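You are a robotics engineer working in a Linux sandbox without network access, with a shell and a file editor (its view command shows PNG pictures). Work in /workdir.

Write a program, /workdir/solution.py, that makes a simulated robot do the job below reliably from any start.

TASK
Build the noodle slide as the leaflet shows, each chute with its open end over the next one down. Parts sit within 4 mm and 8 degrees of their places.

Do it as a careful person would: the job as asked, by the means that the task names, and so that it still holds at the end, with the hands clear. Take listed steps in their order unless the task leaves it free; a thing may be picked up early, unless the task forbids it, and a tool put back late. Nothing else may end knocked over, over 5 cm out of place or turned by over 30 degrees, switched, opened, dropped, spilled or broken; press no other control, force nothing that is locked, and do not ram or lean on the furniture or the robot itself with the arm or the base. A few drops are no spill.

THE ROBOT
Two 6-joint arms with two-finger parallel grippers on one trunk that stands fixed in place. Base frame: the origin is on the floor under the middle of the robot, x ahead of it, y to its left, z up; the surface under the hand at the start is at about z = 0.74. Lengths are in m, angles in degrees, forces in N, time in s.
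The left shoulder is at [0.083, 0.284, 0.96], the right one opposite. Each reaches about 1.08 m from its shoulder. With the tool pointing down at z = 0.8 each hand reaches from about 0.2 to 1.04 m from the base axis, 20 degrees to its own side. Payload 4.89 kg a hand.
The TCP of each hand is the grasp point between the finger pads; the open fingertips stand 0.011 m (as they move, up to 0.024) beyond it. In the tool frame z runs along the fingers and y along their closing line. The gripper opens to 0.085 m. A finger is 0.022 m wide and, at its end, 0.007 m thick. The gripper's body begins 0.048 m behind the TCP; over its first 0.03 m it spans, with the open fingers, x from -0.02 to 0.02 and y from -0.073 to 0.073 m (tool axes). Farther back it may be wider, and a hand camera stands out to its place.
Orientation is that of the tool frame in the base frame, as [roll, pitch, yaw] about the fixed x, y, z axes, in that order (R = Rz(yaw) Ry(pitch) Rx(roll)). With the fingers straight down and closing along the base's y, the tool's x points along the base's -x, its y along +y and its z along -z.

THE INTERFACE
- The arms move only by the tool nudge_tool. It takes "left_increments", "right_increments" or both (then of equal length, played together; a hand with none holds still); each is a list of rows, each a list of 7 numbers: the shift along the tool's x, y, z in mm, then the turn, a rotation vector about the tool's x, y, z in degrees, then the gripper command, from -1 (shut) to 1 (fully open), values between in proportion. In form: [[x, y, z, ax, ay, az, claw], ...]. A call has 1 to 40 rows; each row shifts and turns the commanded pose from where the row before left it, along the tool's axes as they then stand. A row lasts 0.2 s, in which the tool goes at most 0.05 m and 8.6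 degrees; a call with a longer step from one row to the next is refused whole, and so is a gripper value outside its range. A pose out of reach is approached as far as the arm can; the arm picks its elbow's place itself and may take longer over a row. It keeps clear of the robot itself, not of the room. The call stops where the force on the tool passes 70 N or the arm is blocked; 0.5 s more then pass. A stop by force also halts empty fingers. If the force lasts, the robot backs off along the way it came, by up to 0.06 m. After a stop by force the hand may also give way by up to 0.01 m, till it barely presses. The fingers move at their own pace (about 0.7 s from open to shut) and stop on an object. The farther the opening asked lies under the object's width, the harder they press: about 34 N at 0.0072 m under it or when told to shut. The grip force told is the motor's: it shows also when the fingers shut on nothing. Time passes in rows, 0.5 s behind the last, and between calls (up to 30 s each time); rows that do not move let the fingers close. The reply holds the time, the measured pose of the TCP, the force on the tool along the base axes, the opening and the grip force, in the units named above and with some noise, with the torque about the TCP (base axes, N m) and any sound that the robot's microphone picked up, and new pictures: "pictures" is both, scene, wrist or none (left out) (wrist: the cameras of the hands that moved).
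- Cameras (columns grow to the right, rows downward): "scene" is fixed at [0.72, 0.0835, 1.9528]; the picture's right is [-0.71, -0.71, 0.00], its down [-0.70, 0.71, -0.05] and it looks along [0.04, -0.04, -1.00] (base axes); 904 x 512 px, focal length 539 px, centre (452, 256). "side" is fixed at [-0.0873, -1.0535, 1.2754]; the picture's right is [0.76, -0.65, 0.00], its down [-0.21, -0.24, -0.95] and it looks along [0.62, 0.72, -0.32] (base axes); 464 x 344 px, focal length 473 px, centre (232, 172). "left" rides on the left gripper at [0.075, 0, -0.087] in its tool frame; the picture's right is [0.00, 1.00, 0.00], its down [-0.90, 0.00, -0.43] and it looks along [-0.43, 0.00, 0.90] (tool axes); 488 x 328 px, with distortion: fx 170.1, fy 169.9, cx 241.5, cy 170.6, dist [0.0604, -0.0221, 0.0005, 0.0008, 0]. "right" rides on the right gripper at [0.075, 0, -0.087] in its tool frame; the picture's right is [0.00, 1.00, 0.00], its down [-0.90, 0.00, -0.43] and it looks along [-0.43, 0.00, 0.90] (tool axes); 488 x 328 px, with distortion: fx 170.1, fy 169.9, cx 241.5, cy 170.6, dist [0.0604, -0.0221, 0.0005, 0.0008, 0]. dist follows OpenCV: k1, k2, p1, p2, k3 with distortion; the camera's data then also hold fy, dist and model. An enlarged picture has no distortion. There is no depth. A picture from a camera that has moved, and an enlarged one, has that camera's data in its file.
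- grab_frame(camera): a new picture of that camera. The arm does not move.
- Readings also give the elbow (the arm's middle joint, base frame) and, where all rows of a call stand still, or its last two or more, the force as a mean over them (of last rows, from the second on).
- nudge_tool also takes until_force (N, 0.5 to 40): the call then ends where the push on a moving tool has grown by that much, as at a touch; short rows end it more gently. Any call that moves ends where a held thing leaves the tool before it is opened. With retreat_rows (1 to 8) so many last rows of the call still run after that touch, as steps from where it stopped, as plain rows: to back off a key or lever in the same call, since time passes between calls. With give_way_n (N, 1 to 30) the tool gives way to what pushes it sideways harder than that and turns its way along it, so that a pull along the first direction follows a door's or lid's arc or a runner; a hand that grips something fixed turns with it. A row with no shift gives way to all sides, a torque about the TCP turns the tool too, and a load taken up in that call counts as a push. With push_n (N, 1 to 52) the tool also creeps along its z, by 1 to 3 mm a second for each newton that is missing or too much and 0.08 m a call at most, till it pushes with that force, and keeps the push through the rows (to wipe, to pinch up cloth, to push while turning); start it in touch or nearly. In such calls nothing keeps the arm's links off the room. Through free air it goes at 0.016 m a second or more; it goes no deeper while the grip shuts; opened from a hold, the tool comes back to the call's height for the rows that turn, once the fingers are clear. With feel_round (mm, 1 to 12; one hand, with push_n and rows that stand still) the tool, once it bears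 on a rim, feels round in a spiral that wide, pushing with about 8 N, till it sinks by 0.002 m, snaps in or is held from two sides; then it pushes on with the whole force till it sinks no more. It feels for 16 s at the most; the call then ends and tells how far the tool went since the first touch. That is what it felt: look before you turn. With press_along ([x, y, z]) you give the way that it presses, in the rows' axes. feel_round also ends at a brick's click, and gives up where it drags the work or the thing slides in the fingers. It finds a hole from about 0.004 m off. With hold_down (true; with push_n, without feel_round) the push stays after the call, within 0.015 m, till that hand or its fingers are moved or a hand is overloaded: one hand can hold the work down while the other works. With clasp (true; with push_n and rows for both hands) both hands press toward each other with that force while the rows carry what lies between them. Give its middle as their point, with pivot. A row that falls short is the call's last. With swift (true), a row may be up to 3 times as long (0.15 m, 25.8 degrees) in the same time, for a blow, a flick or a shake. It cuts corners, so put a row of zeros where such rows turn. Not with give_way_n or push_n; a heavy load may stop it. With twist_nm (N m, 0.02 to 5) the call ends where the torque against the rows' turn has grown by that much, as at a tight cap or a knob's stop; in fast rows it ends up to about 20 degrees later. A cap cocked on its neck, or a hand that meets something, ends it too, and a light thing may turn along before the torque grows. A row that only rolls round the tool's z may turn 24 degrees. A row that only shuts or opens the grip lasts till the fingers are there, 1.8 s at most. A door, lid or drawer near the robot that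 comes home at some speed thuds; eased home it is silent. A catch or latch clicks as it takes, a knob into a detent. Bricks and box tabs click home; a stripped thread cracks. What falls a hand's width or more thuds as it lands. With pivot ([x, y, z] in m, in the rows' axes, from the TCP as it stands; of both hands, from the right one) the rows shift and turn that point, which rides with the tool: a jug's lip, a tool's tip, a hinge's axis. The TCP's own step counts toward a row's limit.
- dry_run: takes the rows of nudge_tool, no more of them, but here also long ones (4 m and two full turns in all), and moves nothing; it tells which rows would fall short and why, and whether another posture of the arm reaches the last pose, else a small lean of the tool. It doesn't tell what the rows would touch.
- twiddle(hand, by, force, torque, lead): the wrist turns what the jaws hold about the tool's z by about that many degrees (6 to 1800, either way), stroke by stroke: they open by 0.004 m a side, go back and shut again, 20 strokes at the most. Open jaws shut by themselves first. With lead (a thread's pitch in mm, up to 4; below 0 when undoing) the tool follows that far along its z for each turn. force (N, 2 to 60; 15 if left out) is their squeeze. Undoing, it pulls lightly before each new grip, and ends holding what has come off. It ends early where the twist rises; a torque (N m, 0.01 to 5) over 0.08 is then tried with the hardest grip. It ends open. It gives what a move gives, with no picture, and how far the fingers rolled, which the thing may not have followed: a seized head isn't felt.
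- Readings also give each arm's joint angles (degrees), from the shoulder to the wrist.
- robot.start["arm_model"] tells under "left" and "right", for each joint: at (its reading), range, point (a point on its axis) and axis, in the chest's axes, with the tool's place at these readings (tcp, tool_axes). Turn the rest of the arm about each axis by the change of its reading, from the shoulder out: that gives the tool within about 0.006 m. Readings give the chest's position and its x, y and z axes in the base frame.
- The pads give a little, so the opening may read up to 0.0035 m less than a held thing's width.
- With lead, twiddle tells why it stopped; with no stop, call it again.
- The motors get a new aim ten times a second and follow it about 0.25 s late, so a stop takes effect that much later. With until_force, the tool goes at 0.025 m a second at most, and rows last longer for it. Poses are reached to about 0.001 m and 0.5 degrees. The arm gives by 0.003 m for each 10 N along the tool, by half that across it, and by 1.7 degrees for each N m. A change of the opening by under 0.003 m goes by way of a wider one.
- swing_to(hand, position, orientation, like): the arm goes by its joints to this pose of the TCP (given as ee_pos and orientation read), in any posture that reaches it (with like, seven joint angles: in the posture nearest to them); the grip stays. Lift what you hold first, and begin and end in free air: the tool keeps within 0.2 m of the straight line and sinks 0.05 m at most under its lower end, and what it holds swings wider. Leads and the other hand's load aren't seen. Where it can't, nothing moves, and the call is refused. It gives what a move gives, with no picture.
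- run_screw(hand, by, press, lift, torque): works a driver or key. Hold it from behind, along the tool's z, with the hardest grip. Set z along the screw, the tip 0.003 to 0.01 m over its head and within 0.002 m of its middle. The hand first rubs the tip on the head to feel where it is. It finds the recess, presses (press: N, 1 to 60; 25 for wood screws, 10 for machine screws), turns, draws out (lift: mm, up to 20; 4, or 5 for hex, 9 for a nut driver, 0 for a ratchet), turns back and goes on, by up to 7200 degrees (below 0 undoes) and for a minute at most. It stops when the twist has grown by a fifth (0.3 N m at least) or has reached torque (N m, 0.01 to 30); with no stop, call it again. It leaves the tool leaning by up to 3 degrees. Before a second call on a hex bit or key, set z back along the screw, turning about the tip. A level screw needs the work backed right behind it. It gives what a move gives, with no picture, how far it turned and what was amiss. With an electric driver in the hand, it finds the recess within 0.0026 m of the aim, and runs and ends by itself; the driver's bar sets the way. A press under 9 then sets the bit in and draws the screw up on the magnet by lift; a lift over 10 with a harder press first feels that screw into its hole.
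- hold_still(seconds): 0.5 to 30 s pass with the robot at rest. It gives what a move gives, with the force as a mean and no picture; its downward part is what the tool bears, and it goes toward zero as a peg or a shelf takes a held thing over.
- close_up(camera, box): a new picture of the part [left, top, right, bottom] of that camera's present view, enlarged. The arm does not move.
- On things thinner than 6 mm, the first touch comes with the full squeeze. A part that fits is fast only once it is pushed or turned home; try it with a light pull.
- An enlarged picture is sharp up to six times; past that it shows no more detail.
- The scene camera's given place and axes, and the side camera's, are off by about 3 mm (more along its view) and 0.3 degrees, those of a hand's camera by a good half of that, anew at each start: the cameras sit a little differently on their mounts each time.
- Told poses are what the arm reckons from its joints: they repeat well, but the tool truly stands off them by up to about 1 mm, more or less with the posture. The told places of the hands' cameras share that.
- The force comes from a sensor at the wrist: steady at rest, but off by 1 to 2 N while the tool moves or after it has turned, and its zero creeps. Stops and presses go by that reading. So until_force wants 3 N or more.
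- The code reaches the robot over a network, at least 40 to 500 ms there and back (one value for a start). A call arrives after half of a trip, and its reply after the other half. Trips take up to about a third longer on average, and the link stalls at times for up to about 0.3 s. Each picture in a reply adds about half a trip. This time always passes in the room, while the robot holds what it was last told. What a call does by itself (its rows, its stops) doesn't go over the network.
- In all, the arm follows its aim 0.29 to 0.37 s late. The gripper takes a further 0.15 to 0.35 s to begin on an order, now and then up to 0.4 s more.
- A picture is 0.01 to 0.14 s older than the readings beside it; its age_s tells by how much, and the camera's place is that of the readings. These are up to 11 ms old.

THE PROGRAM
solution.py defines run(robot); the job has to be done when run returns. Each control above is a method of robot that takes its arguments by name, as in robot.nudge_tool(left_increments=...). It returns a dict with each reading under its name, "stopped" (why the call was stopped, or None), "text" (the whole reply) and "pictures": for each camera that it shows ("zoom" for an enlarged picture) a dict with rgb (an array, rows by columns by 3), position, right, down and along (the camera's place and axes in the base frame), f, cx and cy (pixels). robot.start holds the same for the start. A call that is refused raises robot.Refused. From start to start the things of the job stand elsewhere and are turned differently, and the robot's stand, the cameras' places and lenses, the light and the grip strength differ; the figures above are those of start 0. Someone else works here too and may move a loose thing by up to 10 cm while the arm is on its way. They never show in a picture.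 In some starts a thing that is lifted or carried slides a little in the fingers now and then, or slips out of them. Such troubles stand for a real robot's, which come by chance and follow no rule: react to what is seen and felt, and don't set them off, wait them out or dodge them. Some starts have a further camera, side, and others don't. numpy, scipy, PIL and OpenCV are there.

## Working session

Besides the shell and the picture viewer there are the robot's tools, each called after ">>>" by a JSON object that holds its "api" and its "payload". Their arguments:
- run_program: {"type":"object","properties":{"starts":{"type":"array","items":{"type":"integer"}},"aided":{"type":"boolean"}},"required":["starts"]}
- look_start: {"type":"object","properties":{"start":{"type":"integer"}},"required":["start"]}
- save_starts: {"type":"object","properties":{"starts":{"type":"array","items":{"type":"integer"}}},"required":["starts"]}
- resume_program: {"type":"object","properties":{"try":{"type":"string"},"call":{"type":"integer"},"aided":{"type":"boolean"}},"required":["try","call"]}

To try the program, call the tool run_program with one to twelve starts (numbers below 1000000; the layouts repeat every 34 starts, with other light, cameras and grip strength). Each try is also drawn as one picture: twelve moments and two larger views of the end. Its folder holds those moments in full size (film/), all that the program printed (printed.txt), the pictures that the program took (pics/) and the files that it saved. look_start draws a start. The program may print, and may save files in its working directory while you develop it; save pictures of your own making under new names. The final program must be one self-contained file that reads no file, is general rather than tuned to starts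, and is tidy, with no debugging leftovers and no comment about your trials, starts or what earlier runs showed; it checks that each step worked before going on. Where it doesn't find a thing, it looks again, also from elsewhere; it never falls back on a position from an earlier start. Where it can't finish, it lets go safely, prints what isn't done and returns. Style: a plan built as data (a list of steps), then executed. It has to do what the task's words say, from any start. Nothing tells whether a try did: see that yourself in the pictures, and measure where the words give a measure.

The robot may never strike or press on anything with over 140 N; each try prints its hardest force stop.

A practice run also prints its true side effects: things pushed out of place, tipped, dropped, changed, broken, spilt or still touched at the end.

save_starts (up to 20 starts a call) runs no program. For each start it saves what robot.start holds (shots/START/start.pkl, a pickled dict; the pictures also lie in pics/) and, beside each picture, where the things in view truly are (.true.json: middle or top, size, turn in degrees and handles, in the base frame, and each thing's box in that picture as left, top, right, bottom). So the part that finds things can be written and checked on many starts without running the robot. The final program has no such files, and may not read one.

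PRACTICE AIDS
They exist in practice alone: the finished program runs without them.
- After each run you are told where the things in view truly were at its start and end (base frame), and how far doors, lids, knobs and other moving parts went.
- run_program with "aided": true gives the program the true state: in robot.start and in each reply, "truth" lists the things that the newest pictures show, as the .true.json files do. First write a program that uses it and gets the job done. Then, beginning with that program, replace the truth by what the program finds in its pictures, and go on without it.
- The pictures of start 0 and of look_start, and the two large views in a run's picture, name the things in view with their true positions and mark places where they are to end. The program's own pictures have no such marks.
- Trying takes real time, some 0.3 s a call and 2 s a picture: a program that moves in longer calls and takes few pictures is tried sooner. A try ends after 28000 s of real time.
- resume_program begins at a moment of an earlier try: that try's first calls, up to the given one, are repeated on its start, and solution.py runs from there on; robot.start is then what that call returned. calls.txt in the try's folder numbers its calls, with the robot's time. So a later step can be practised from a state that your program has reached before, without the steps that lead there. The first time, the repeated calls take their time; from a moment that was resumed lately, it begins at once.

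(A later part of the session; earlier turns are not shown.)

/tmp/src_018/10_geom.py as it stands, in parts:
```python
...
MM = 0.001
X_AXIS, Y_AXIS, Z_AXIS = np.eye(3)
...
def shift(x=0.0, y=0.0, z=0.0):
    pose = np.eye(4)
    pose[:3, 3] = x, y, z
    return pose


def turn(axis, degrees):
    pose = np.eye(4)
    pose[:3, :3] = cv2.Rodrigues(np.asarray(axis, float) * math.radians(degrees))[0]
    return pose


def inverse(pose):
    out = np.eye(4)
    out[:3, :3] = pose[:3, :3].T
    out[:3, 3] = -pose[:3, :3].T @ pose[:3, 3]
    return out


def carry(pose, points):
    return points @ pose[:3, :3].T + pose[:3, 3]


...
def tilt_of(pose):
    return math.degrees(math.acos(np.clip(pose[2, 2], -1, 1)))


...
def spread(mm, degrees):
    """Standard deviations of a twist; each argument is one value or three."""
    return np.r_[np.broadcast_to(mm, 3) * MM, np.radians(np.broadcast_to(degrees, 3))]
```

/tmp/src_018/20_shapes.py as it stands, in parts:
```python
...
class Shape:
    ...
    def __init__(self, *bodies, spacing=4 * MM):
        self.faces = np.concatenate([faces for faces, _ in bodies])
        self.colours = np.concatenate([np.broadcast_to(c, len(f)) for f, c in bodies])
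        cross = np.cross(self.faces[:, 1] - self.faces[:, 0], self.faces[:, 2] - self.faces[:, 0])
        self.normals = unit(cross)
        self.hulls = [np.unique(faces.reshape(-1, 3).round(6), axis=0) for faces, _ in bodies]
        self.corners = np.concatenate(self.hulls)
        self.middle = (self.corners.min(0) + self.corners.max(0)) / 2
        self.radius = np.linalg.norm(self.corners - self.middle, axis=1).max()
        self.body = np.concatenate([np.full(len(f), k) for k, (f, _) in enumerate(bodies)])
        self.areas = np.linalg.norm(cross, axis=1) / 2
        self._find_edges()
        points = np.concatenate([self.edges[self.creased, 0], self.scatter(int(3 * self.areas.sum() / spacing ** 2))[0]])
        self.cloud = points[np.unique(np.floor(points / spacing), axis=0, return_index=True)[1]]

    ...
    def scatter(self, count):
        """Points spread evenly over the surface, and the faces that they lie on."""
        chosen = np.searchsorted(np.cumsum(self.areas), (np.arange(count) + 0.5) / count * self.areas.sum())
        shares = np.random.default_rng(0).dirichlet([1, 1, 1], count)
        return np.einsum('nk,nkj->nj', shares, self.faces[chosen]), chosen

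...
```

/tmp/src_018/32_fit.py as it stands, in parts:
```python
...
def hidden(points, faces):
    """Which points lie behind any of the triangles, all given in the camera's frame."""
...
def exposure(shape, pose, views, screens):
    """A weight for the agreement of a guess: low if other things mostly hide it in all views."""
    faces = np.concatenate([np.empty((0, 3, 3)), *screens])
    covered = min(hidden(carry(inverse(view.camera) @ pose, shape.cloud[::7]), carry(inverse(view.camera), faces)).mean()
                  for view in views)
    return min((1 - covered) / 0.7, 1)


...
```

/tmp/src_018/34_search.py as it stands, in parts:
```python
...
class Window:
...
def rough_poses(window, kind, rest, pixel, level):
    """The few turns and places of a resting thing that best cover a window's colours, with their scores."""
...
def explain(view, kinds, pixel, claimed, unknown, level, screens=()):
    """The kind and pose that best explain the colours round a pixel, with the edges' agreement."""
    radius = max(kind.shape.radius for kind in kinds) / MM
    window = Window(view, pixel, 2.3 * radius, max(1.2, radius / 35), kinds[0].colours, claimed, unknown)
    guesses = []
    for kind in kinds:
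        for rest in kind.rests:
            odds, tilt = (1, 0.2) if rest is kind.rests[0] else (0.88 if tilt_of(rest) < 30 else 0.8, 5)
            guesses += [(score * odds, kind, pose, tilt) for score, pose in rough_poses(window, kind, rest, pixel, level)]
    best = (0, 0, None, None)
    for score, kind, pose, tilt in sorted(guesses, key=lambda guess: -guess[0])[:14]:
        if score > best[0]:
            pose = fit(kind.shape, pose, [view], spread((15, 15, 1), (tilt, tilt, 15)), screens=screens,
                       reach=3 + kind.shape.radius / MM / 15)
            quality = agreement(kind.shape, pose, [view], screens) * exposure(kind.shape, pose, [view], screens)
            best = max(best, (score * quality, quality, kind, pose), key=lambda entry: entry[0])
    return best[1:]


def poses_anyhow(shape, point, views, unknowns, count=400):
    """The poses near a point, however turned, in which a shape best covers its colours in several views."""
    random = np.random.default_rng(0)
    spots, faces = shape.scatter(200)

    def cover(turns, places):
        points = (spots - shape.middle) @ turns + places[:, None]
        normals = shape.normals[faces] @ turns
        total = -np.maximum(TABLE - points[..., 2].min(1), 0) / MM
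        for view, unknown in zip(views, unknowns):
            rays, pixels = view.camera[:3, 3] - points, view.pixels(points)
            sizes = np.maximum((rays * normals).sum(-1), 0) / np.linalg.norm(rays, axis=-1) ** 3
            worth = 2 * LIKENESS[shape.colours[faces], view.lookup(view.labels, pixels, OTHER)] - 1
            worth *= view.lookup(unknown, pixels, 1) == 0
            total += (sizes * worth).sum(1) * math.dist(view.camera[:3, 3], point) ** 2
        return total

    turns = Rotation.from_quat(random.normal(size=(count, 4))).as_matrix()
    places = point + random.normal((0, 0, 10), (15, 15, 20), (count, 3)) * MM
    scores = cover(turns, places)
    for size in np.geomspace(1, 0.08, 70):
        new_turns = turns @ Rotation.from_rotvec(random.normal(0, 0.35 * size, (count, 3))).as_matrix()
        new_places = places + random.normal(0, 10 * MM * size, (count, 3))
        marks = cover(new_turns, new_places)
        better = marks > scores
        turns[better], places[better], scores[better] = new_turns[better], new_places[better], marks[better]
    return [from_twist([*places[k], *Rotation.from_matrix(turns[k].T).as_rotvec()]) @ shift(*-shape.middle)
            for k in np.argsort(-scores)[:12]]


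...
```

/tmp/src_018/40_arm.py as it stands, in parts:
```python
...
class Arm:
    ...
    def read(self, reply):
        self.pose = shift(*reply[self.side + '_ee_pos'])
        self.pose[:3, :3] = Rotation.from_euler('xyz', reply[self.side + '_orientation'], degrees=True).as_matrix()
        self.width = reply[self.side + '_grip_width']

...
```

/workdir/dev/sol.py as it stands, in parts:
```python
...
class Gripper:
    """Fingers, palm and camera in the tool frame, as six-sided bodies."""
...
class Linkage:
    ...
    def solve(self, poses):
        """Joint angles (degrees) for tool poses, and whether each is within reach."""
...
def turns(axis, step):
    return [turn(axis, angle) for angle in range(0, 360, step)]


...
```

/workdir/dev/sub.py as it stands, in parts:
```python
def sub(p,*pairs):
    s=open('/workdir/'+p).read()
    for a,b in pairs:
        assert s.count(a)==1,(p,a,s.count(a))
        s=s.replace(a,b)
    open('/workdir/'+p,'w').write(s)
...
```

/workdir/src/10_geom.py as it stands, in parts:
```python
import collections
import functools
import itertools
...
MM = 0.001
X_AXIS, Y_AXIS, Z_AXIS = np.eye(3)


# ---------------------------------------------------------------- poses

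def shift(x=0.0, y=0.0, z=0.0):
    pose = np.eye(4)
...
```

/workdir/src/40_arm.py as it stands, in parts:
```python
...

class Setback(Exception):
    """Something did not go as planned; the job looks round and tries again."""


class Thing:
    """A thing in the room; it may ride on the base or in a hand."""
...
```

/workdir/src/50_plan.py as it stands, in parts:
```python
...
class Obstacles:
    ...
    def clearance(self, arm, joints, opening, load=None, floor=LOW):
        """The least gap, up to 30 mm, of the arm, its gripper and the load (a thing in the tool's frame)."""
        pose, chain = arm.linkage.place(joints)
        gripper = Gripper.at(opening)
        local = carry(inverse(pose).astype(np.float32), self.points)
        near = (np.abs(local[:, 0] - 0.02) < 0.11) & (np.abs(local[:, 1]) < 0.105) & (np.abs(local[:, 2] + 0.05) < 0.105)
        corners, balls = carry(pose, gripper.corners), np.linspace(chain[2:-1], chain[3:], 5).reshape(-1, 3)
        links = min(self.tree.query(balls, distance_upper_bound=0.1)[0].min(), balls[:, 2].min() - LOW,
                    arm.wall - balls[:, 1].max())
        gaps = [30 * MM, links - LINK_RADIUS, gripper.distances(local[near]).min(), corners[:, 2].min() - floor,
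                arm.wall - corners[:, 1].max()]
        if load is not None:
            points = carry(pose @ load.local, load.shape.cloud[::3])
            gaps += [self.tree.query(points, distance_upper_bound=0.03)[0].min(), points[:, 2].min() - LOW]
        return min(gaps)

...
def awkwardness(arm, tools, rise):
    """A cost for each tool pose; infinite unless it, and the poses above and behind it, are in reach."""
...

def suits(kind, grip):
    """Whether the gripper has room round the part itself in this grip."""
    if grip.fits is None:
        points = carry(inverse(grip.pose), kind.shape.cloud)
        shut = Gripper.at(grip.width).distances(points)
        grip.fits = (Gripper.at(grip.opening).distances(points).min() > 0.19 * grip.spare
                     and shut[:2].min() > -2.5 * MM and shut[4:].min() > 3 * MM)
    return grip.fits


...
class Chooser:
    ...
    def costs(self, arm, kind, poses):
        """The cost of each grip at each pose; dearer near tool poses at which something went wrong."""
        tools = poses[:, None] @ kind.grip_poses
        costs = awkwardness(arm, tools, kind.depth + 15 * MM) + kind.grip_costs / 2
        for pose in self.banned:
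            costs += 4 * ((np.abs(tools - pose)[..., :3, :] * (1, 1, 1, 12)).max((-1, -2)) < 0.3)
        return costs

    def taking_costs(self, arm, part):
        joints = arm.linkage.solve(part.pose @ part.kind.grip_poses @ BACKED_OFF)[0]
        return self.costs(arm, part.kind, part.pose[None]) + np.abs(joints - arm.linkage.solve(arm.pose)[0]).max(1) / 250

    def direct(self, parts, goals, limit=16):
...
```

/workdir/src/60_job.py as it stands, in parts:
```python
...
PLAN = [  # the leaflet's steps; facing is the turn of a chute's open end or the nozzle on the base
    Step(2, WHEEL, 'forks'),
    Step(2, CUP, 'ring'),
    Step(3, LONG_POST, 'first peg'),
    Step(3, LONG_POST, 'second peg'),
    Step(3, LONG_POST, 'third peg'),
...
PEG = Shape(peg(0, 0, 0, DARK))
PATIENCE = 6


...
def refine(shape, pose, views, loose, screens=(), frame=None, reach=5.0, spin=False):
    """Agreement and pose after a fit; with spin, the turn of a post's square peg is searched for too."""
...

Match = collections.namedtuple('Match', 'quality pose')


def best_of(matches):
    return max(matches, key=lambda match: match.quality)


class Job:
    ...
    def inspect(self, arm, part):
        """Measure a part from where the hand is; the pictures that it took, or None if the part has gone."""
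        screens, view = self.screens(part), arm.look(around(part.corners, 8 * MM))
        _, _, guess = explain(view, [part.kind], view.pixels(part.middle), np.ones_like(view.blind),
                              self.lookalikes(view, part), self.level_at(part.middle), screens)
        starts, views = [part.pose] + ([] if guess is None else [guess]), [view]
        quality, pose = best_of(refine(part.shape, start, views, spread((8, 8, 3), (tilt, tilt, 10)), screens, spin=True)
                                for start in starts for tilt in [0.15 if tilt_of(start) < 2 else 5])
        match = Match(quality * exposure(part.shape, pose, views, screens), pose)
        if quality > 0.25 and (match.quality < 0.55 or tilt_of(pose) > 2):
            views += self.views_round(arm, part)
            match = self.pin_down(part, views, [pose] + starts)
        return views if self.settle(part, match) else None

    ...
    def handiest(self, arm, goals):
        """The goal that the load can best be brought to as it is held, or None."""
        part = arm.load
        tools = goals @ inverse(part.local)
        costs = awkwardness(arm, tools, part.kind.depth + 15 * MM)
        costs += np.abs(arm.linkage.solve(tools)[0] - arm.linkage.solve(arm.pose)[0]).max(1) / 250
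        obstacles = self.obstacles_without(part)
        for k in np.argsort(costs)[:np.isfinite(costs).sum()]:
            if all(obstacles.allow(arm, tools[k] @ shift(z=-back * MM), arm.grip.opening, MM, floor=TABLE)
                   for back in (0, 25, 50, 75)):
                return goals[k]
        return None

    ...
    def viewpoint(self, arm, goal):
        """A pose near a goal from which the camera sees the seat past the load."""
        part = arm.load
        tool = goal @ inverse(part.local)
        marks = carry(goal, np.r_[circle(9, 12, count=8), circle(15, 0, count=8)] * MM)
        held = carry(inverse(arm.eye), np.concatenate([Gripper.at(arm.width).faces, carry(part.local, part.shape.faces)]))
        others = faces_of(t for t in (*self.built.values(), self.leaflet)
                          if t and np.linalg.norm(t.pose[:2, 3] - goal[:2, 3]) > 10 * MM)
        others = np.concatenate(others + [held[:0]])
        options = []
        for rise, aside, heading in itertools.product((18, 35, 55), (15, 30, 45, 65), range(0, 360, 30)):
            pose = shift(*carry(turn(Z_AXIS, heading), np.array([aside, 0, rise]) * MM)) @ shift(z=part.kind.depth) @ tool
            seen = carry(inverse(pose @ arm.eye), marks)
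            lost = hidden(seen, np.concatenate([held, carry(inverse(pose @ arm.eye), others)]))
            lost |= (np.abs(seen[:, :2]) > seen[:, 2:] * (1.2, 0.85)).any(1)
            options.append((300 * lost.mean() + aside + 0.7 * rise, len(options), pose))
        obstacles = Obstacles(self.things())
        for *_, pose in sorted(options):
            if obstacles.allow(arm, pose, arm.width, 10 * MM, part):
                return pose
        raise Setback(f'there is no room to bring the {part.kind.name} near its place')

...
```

```bash
cd /workdir/dev; cat > e.py <<'E'
from sub import *
sub('src/10_geom.py',('import collections\n','''"""Builds the noodle slide from its leaflet.

PLAN lists the leaflet's steps. The parts are found by fitting their shapes to the cameras' pictures. Each one is
measured from close by, carried to its seat, lowered under a force limit and checked in a picture. After any
setback the table is surveyed anew and the steps that are left are taken up again.
"""
import collections
'''),
('''X_AXIS, Y_AXIS, Z_AXIS = np.eye(3)
''','''X_AXIS, Y_AXIS, Z_AXIS = np.eye(3)


class Setback(Exception):
    """Something did not go as planned; the job looks round and tries again."""
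'''))
sub('src/40_arm.py',('''class Setback(Exception):
    """Something did not go as planned; the job looks round and tries again."""


''',''))
sub('src/20_shapes.py',('''        points = np.concatenate([self.edges[self.creased, 0], self.scatter(int(3 * self.areas.sum() / spacing ** 2))[0]])
''','''        points = np.r_[self.edges[self.creased, 0], self.scatter(int(3 * self.areas.sum() / spacing ** 2))[0]]
'''))
sub('src/32_fit.py',('''    covered = min(hidden(carry(inverse(view.camera) @ pose, shape.cloud[::7]), carry(inverse(view.camera), faces)).mean()
                  for view in views)
''','''    covered = min(hidden(carry(seen @ pose, shape.cloud[::7]), carry(seen, faces)).mean()
                  for seen in (inverse(view.camera) for view in views))
'''))
sub('src/34_search.py',('''            guesses += [(score * odds, kind, pose, tilt) for score, pose in rough_poses(window, kind, rest, pixel, level)]
''','''            guesses += [(score * odds, kind, pose, tilt)
                        for score, pose in rough_poses(window, kind, rest, pixel, level)]
'''),
('''    def cover(turns, places):
        points = (spots - shape.middle) @ turns + places[:, None]
        normals = shape.normals[faces] @ turns
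''','''    def cover(axes, places):
        points = (spots - shape.middle) @ axes + places[:, None]
        normals = shape.normals[faces] @ axes
'''),
('''    turns = Rotation.from_quat(random.normal(size=(count, 4))).as_matrix()''','''    axes = Rotation.from_quat(random.normal(size=(count, 4))).as_matrix()'''),
('''    scores = cover(turns, places)''','''    scores = cover(axes, places)'''),
('''        new_turns = turns @ ''','''        new_axes = axes @ '''),
('''cover(new_turns, new_places)''','''cover(new_axes, new_places)'''),
('''        turns[better], places[better], scores[better] = new_turns[better],''','''        axes[better], places[better], scores[better] = new_axes[better],'''),
('''Rotation.from_matrix(turns[k].T)''','''Rotation.from_matrix(axes[k].T)'''))
sub('src/50_plan.py',('''        near = (np.abs(local[:, 0] - 0.02) < 0.11) & (np.abs(local[:, 1]) < 0.105) & (np.abs(local[:, 2] + 0.05) < 0.105)
''','''        x, y, z = local.T
        near = (np.abs(x - 0.02) < 0.11) & (np.abs(y) < 0.105) & (np.abs(z + 0.05) < 0.105)
'''),
('''        return self.costs(arm, part.kind, part.pose[None]) + np.abs(joints - arm.linkage.solve(arm.pose)[0]).max(1) / 250
''','''        return self.costs(arm, part.kind, part.pose[None]) + swing_cost(arm, joints)
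'''),
('''def suits(kind, grip):''','''def swing_cost(arm, joints):
    """A cost for each set of joint angles that grows with how far the arm is from it."""
    return np.abs(joints - arm.linkage.solve(arm.pose)[0]).max(1) / 250


def suits(kind, grip):'''))
sub('src/60_job.py',('''Match = collections.namedtuple('Match', 'quality pose')


''',''),
('''PATIENCE = 6
''','''PATIENCE = 6  # attempts in a row that may end without the slide growing

Match = collections.namedtuple('Match', 'quality pose')
'''),
('''        costs = awkwardness(arm, tools, part.kind.depth + 15 * MM)
        costs += np.abs(arm.linkage.solve(tools)[0] - arm.linkage.solve(arm.pose)[0]).max(1) / 250
''','''        costs = awkwardness(arm, tools, part.kind.depth + 15 * MM) + swing_cost(arm, arm.linkage.solve(tools)[0])
'''),
('''        quality, pose = best_of(refine(part.shape, start, views, spread((8, 8, 3), (tilt, tilt, 10)), screens, spin=True)
                                for start in starts for tilt in [0.15 if tilt_of(start) < 2 else 5])
''','''        standing, leaning = (spread((8, 8, 3), (tilt, tilt, 10)) for tilt in (0.15, 5))
        quality, pose = best_of(refine(part.shape, start, views, standing if tilt_of(start) < 2 else leaning, screens,
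                                       spin=True) for start in starts)
'''),
('''        held = carry(inverse(arm.eye), np.concatenate([Gripper.at(arm.width).faces, carry(part.local, part.shape.faces)]))
''','''        held = carry(inverse(arm.eye), np.r_[Gripper.at(arm.width).faces, carry(part.local, part.shape.faces)])
'''),
('''            pose = shift(*carry(turn(Z_AXIS, heading), np.array([aside, 0, rise]) * MM)) @ shift(z=part.kind.depth) @ tool
''','''            offset = carry(turn(Z_AXIS, heading), np.array([aside, 0, rise]) * MM)
            pose = shift(*offset) @ shift(z=part.kind.depth) @ tool
'''))
E
python3 e.py; cd ..; awk 'length>120 {print FILENAME": "FNR": "length}' src/*.py; dev/build.sh; python3 - <<'E'
# unused names / params check
import ast,re
src=''.join(open(f).read() for f in sorted(__import__('glob').glob('src/*.py'))); T=ast.parse(src)
for n in ast.walk(T):
    if isinstance(n,(ast.FunctionDef,ast.ClassDef)) and len(re.findall(r'\b'+n.name+r'\b',src))<2: print('unused def',n.name)
    if isinstance(n,ast.FunctionDef):
        loads={x.id for x in ast.walk(n) if isinstance(x,ast.Name) and isinstance(x.ctx,ast.Load)}
        for a in n.args.args:
            if a.arg not in loads and a.arg not in('self','cls'): print('unused arg',n.name,a.arg)
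        for x in ast.walk(n):
            if isinstance(x,ast.Name) and isinstance(x.ctx,ast.Store) and x.id not in loads and x.id!='_': print('unused local',n.name,x.id)
for n in T.body:
    if isinstance(n,ast.Assign):
        for x in ast.walk(n.targets[0]):
            if isinstance(x,ast.Name) and len(re.findall(r'\b'+x.id+r'\b',src))<2: print('unused const',x.id)
at={x.attr for x in ast.walk(T) if isinstance(x,ast.Attribute) and isinstance(x.ctx,ast.Store)}-{x.attr for x in ast.walk(T) if isinstance(x,ast.Attribute) and isinstance(x.ctx,ast.Load)}; print(at)
print([ (m.start(),len(m.group())) for m in re.finditer(r'\n{4,}',src)], re.findall(r'[^\n]\n\n?(?:def|class|# -----)[^\n]{20}',src))
E
python3 dev/plan_test.py 0 2 3 5 6 > /tmp/a.txt & python3 dev/plan_test.py 9 14 15 17 18 > /tmp/b.txt; wait; cat /tmp/a.txt /tmp/b.txt
```

```text
ok 0.7
unused def run
unused local direct cost
set()
[(16177, 4)] ['s\n\ndef shift(x=0.0, y=0.0,', ')\n\n# -------------------------', 'y\n\ndef finger_tip(opening)', 's\n\ndef hidden(points, face']
0 ok 22s | ch:r33/w40/c2 sp:l0>(756,111)
2 ok 27s | ch:r16>(673,-101) sp:r0>(690,178)
3 ok 25s lo:l15>(980,515) ch:r45/w4/c6>(944,-424) | ch:r16/w4/c6 ch:l30/w40/c2 sp:r8/w14/c6>(700,178) sp:l16/w14/c6
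5 ok 21s | ch:r19/w40/c5 sp:r0>(700,181)
6 FAIL no spout could be brought to the first peg first peg base 876.0 -53.0 740.0 yaw -91.0 tilt 0.0 sp:l0>(736,81) sp:l0>(736,81) sp:l0>(736,81)
9 ok 29s | ch:r30>(677,-146) sp:r0>(709,-1)
14 ok 19s | ch:r23/w5/c8 sp:r30>(706,186)
15 FAIL no spout could be brought to the first peg first peg base 886.0 -151.0 740.0 yaw -91.0 tilt 0.0 sp:r0>(854,-604) sp:r0>(745,-55) sp:r0>(854,-604)
17 ok 26s | ch:r30>(689,-206)
18 ok 21s lo:l30>(845,430) |
```

```bash
cd /workdir && wc -l src/*.py && cat src/50_plan.py
```

```text
    87 src/10_geom.py
   154 src/20_shapes.py
   102 src/22_robot.py
   157 src/25_kinds.py
   119 src/30_fit.py
   134 src/32_fit.py
   187 src/34_search.py
   105 src/40_arm.py
   263 src/50_plan.py
   760 src/60_job.py
  2068 total


# ---------------------------------------------------------------- keeping clear, and choosing grips

LOW = TABLE + 17 * MM  # above the rims and pegs of the trays
LINK_RADIUS = 58 * MM
HOVER = 9 * MM  # how far above the table a spout is let go when the fingers reach under its foot
BACKED_OFF = shift(0, 0, -75 * MM)

Carry = collections.namedtuple('Carry', 'arm part grip stage')  # stage is a pose on the table, None for the goal


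class Obstacles:
    """The surfaces of things, to measure how clear of them an arm stays."""

    def __init__(self, things):
        points = np.concatenate([carry(t.pose, t.shape.cloud) for t in things] + [np.full((1, 3), 9.0)])
        self.points = points[points[:, 2] > TABLE + 8 * MM].astype(np.float32)
        self.tree = cKDTree(self.points)

    def distance(self, points):
        return self.tree.query(points, distance_upper_bound=0.15)[0].min()

    def clearance(self, arm, joints, opening, load=None, floor=LOW):
        """The least gap, up to 30 mm, of the arm, its gripper and the load (a thing in the tool's frame)."""
        pose, chain = arm.linkage.place(joints)
        gripper = Gripper.at(opening)
        local = carry(inverse(pose).astype(np.float32), self.points)
        x, y, z = local.T
        near = (np.abs(x - 0.02) < 0.11) & (np.abs(y) < 0.105) & (np.abs(z + 0.05) < 0.105)
        corners, balls = carry(pose, gripper.corners), np.linspace(chain[2:-1], chain[3:], 5).reshape(-1, 3)
        links = min(self.tree.query(balls, distance_upper_bound=0.1)[0].min(), balls[:, 2].min() - LOW,
                    arm.wall - balls[:, 1].max())
        gaps = [30 * MM, links - LINK_RADIUS, gripper.distances(local[near]).min(), corners[:, 2].min() - floor,
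                arm.wall - corners[:, 1].max()]
        if load is not None:
            points = carry(pose @ load.local, load.shape.cloud[::3])
            gaps += [self.tree.query(points, distance_upper_bound=0.03)[0].min(), points[:, 2].min() - LOW]
        return min(gaps)

    def allow(self, arm, pose, opening, margin, load=None, floor=LOW):
        joints, reached = arm.linkage.solve(pose)
        return reached and self.clearance(arm, joints, opening, load, floor) >= margin


def sweep(arm, stops, stride, degrees):
    """Joint angles in small steps from stop to stop."""
    path = []
    for a, b in zip(stops, stops[1:]):
        poses = [arm.linkage.place(joints)[0] for joints in np.linspace(a, b, 5)]
        distance, angle = np.max([gap(p, q) for p, q in zip(poses, poses[1:])], axis=0)
        path += list(np.linspace(a, b, 1 + math.ceil(4.4 * max(distance / stride, angle / degrees, 0.01)))[1:])
    return path


def raised(arm, pose, height, inward):
    """Joint angles above a pose, drawn toward the shoulder at least as far as the reach demands."""
    toward = unit((arm.linkage.root - pose[:3, 3]) * (1, 1, 0))
    poses = np.array([shift(*(toward * d + Z_AXIS * max(height - pose[2, 3], 0))) @ pose
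                      for d in inward + np.arange(0, 0.2, 0.01)])
    joints, reached = arm.linkage.solve(poses)
    return joints[reached.argmax()]


def route(arm, obstacles, goal):
    """The stops, as joint angles, of the lowest clear way to a pose, or None."""
    ends = (arm.pose, goal)
    first, last = (arm.linkage.solve(pose)[0] for pose in ends)
    opening = arm.width if arm.load else max(arm.opening, arm.width)
    slack = [obstacles.clearance(arm, joints, opening, arm.load) - 2 * MM for joints in (first, last)]

    def clear(joints, care):
        pose = arm.linkage.place(joints)[0]
        margin = care * min(18 * MM, *(s / care + 0.12 * gap(pose, end)[0] for s, end in zip(slack, ends)))
        return obstacles.clearance(arm, joints, opening, arm.load) >= margin

    detours = ((0, 0), (0.06, 0), (0, 10), (0.15, 0), (0.15, 10))  # drawn in (m), swung toward the middle (degrees)
    for care, (inward, swing), height in itertools.product((1, 0.3), detours, np.arange(0.75, 1.16, 0.03)):
        if height > min(pose[2, 3] for pose in ends) or height < 0.76:
            up, over = (raised(arm, pose, height, inward) for pose in ends)
            halfway = [(up + over) / 2 + (swing, 0, 0, 0, 0, 0)] if swing else []
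            stops = [first, up, *halfway, over, last]
            path = sweep(arm, stops, 12 * MM, 5)
            if all(clear(joints, care) for k in range(4) for joints in path[k::4]):
                return stops
    return None


def awkwardness(arm, tools, rise):
    """A cost for each tool pose; infinite unless it, and the poses above and behind it, are in reach."""
    joints, reached = arm.linkage.solve(tools)
    for other in (shift(0, 0, rise) @ tools, tools @ BACKED_OFF):
        near, also = arm.linkage.solve(other)
        reached &= also & (np.abs(near - joints).max(-1) < 60)
        joints[..., 2] = np.minimum(joints[..., 2], near[..., 2])
    slant = np.degrees(np.arccos(np.clip(-tools[..., 2, 2], -1, 1)))
    cost = (slant / 35) ** 2 + (np.maximum(35 - joints[..., 2], 0) / 12) ** 2
    cost += (np.maximum(np.abs(joints[..., 5]) - 130, 0) / 35) ** 2
    return np.where(reached & (slant < 70), cost, np.inf)


def swing_cost(arm, joints):
    """A cost for each set of joint angles that grows with how far the arm is from it."""
    return np.abs(joints - arm.linkage.solve(arm.pose)[0]).max(1) / 250


def suits(kind, grip):
    """Whether the gripper has room round the part itself in this grip."""
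    if grip.fits is None:
        points = carry(inverse(grip.pose), kind.shape.cloud)
        shut = Gripper.at(grip.width).distances(points)
        grip.fits = (Gripper.at(grip.opening).distances(points).min() > 0.19 * grip.spare
                     and shut[:2].min() > -2.5 * MM and shut[4:].min() > 3 * MM)
    return grip.fits


def upset(pose):
    """0 for a part that stands, 1 for one on its side, 2 for one upside down."""
    return round(tilt_of(pose) / 90)


def slant_costs(kind, rest):
    """A cost for each grip on a part that rests so; infinite where the hand would meet the table."""
    slants = np.degrees(np.arccos(np.clip(-(rest @ kind.grip_poses)[:, 2, 2], -1, 1)))
    clear = [slant < 70 and carry(rest @ grip.pose, Gripper.at(grip.width).corners)[:, 2].min() > 3 * MM
             and suits(kind, grip) for slant, grip in zip(slants, kind.grips)]
    return np.where(clear, (slants / 35) ** 2, np.inf)


def ways_to_rest(part):
    """How a part may be set down: upright, or else no more upset than it is, a round one with the same side up."""
    upright, *others = part.kind.rests
    yield upright
    if part.kind is SPOUT and upset(part.pose):
        yield shift(z=HOVER) @ upright
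    for rest in sorted(others, key=upset):
        if 0 < upset(rest) <= upset(part.pose) and (part.kind is not CHUTE or abs(rest[2, 0]) < 0.5):
            roll = math.degrees(math.atan2(*rest[2, 1::-1]) - math.atan2(*part.pose[2, 1::-1]))
            yield rest @ turn(Z_AXIS, roll * is_round(part.kind, upright))


def floor_by(part, headroom):
    """How low the fingers may go by a part; by one that stands they keep headroom for the rim of a tray."""
    lowest = part.corners[:, 2].min()
    standing = tilt_of(part.pose) < 25 and lowest > TABLE - 3 * MM
    return np.clip(lowest + headroom * standing, TABLE, LOW - 2 * MM)


def has_room(arm, obstacles, kind, pose, grip, floor):
    """Whether an open hand can come to a part at this pose, shut on it and leave again."""
    tool = pose @ grip.pose
    return (carry(tool, Gripper.at(grip.width).corners)[:, 2].min() > floor + 3 * MM
            and suits(kind, grip)
            and all(obstacles.allow(arm, tool @ shift(0, 0, -back * MM), grip.opening, share * grip.spare,
                                    floor=TABLE - 2 * MM)
                    for back, share in ((0, 0.23), (25, 0.3), (50, 0.4), (75, 0.55))))


class Chooser:
    """Finds the easiest way to take one of some parts and bring it to one of some poses."""

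    def __init__(self, takers, arms, obstacles_without, is_bare, banned=(), headroom=10 * MM):
        self.takers, self.arms, self.is_bare, self.banned, self.headroom = takers, arms, is_bare, banned, headroom
        self.obstacles_without = functools.cache(obstacles_without)
        self.checked = {}

    def room(self, arm, part, pose, index, floor=None):
        key = (arm, part, pose.tobytes(), index)
        if key not in self.checked:
            kind, floor = part.kind, floor or floor_by(Thing(part.kind, pose), self.headroom)
            self.checked[key] = has_room(arm, self.obstacles_without(part), kind, pose, kind.grips[index], floor)
        return self.checked[key]

    def costs(self, arm, kind, poses):
        """The cost of each grip at each pose; dearer near tool poses at which something went wrong."""
        tools = poses[:, None] @ kind.grip_poses
        costs = awkwardness(arm, tools, kind.depth + 15 * MM) + kind.grip_costs / 2
        for pose in self.banned:
            costs += 4 * ((np.abs(tools - pose)[..., :3, :] * (1, 1, 1, 12)).max((-1, -2)) < 0.3)
        return costs

    def taking_costs(self, arm, part):
        joints = arm.linkage.solve(part.pose @ part.kind.grip_poses @ BACKED_OFF)[0]
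        return self.costs(arm, part.kind, part.pose[None]) + swing_cost(arm, joints)

    def direct(self, parts, goals, limit=16):
        """A carry that takes one of the parts to a goal in one go, or None."""
        rows, pairs = [], list(itertools.product(self.takers, parts))
        for k, (arm, part) in enumerate(pairs):
            costs = self.taking_costs(arm, part) + self.costs(arm, part.kind, goals)
            rows += [(costs[goal, index], k, goal, index) for goal, index in np.argwhere(costs < limit)]
        for cost, k, goal, index in sorted(rows):
            arm, part = pairs[k]
            if self.room(arm, part, part.pose, index) and self.room(arm, part, goals[goal], index):
                return Carry(arm, part, part.kind.grips[index], None)
        return None

    def varied(self, arms, part, poses, extra=0.0):
        """Cost, arm and index of grips with room at any of the poses: the cheapest few of each sort."""
        found, counts = [], collections.Counter()
        for arm in arms:
            costs = self.costs(arm, part.kind, poses)
            totals = costs + extra
            for k, index in sorted(np.argwhere(totals < 16).tolist(), key=lambda pair: totals[tuple(pair)])[:2500]:
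                grip = part.kind.grips[index]
                sort = (arm, grip.cost, *np.round(2.5 * (poses[k] @ grip.pose)[:2, 2]))
                if counts[sort] < 4 and self.room(arm, part, poses[k], index):
                    counts[sort] += 1
                    found.append((costs[k, index], arm, index))
        return found

    def takes(self, part, extra=0.0):
        return self.varied(self.takers, part, part.pose[None], extra)

    def is_handy(self, part):
        """Whether a part can be taken with ease, in several ways."""
        return sum(cost < 5 for cost, _, _ in self.takes(part)) >= 6

    def onward(self, part, rest, goals):
        """The grips that bring a part from a rest to a goal, or to a rest in which it is less upset."""
        kind, here = part.kind, slant_costs(part.kind, rest)
        found = [] if goals is None else self.varied(self.arms, part, goals, here)
        for better in (r for r in ways_to_rest(part) if upset(r) < upset(rest)):
            costs = slant_costs(kind, better) + kind.grip_costs / 2 + 2
            found += [(costs[index], arm, index) for arm in self.arms for index in np.argsort(costs + here)[:16]
                      if np.isfinite(costs + here)[index]]
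        return found

    def relayed(self, part, goals, spots):
        """A carry to a free spot, from where the part can go on to a goal (if any) or at least lies in the open."""
        kind, rise = part.kind, part.kind.depth + 15 * MM
        toward = (part.pose if goals is None else goals[0])[:3, 3]
        spots = sorted(spots, key=lambda spot: math.dist(spot, toward))
        spots = spots[:150] + spots[150::5]
        for rest in ways_to_rest(part) if spots else ():
            legs = [self.takes(part, slant_costs(kind, rest))]
            if legs[0] and goals is not None:
                legs.append(self.onward(part, rest, goals))
            if not all(legs):
                continue
            centred = shift(*-carry(rest, kind.shape.middle)[:2]) @ rest
            stages = np.array([shift(*spot) @ spin @ centred for spot in spots for spin in turns(Z_AXIS, 15)])
            costs = [np.array([cost + awkwardness(arm, stages @ kind.grip_poses[index], rise)
                               for cost, arm, index in leg]) for leg in legs]
            totals = sum(c.min(0) for c in costs) + np.linalg.norm(stages[:, :3, 3] - toward, axis=1) * 2
            totals += 0.7 * totals.reshape(len(spots), -1).argsort().argsort().ravel()  # try many spots, not many spins
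            fitting = (k for k in np.argsort(totals) if np.isfinite(totals[k]) and self.fits_at(part, stages[k]))
            for k in itertools.islice(fitting, 300):
                picks = [self.best_at(part, stages[k], leg, c[:, k]) for leg, c in zip(legs, costs)]
                if all(picks):
                    arm, index = picks[0]
                    return Carry(arm, part, kind.grips[index], stages[k])
        return None

    def best_at(self, part, stage, options, costs):
        """Arm and grip index of the cheapest option that has room at a pose on the bare table, or None."""
        cheapest = (options[k][1:] for k in np.argsort(costs)[:25] if np.isfinite(costs[k]))
        return next(((arm, index) for arm, index in cheapest if self.room(arm, part, stage, index, TABLE)), None)

    def fits_at(self, part, pose):
        points = carry(pose, part.shape.cloud[::3])
        return (self.is_bare(points[points[:, 2] < points[:, 2].min() + 20 * MM]).mean() > 0.97
                and self.obstacles_without(part).distance(points) > 15 * MM)
```

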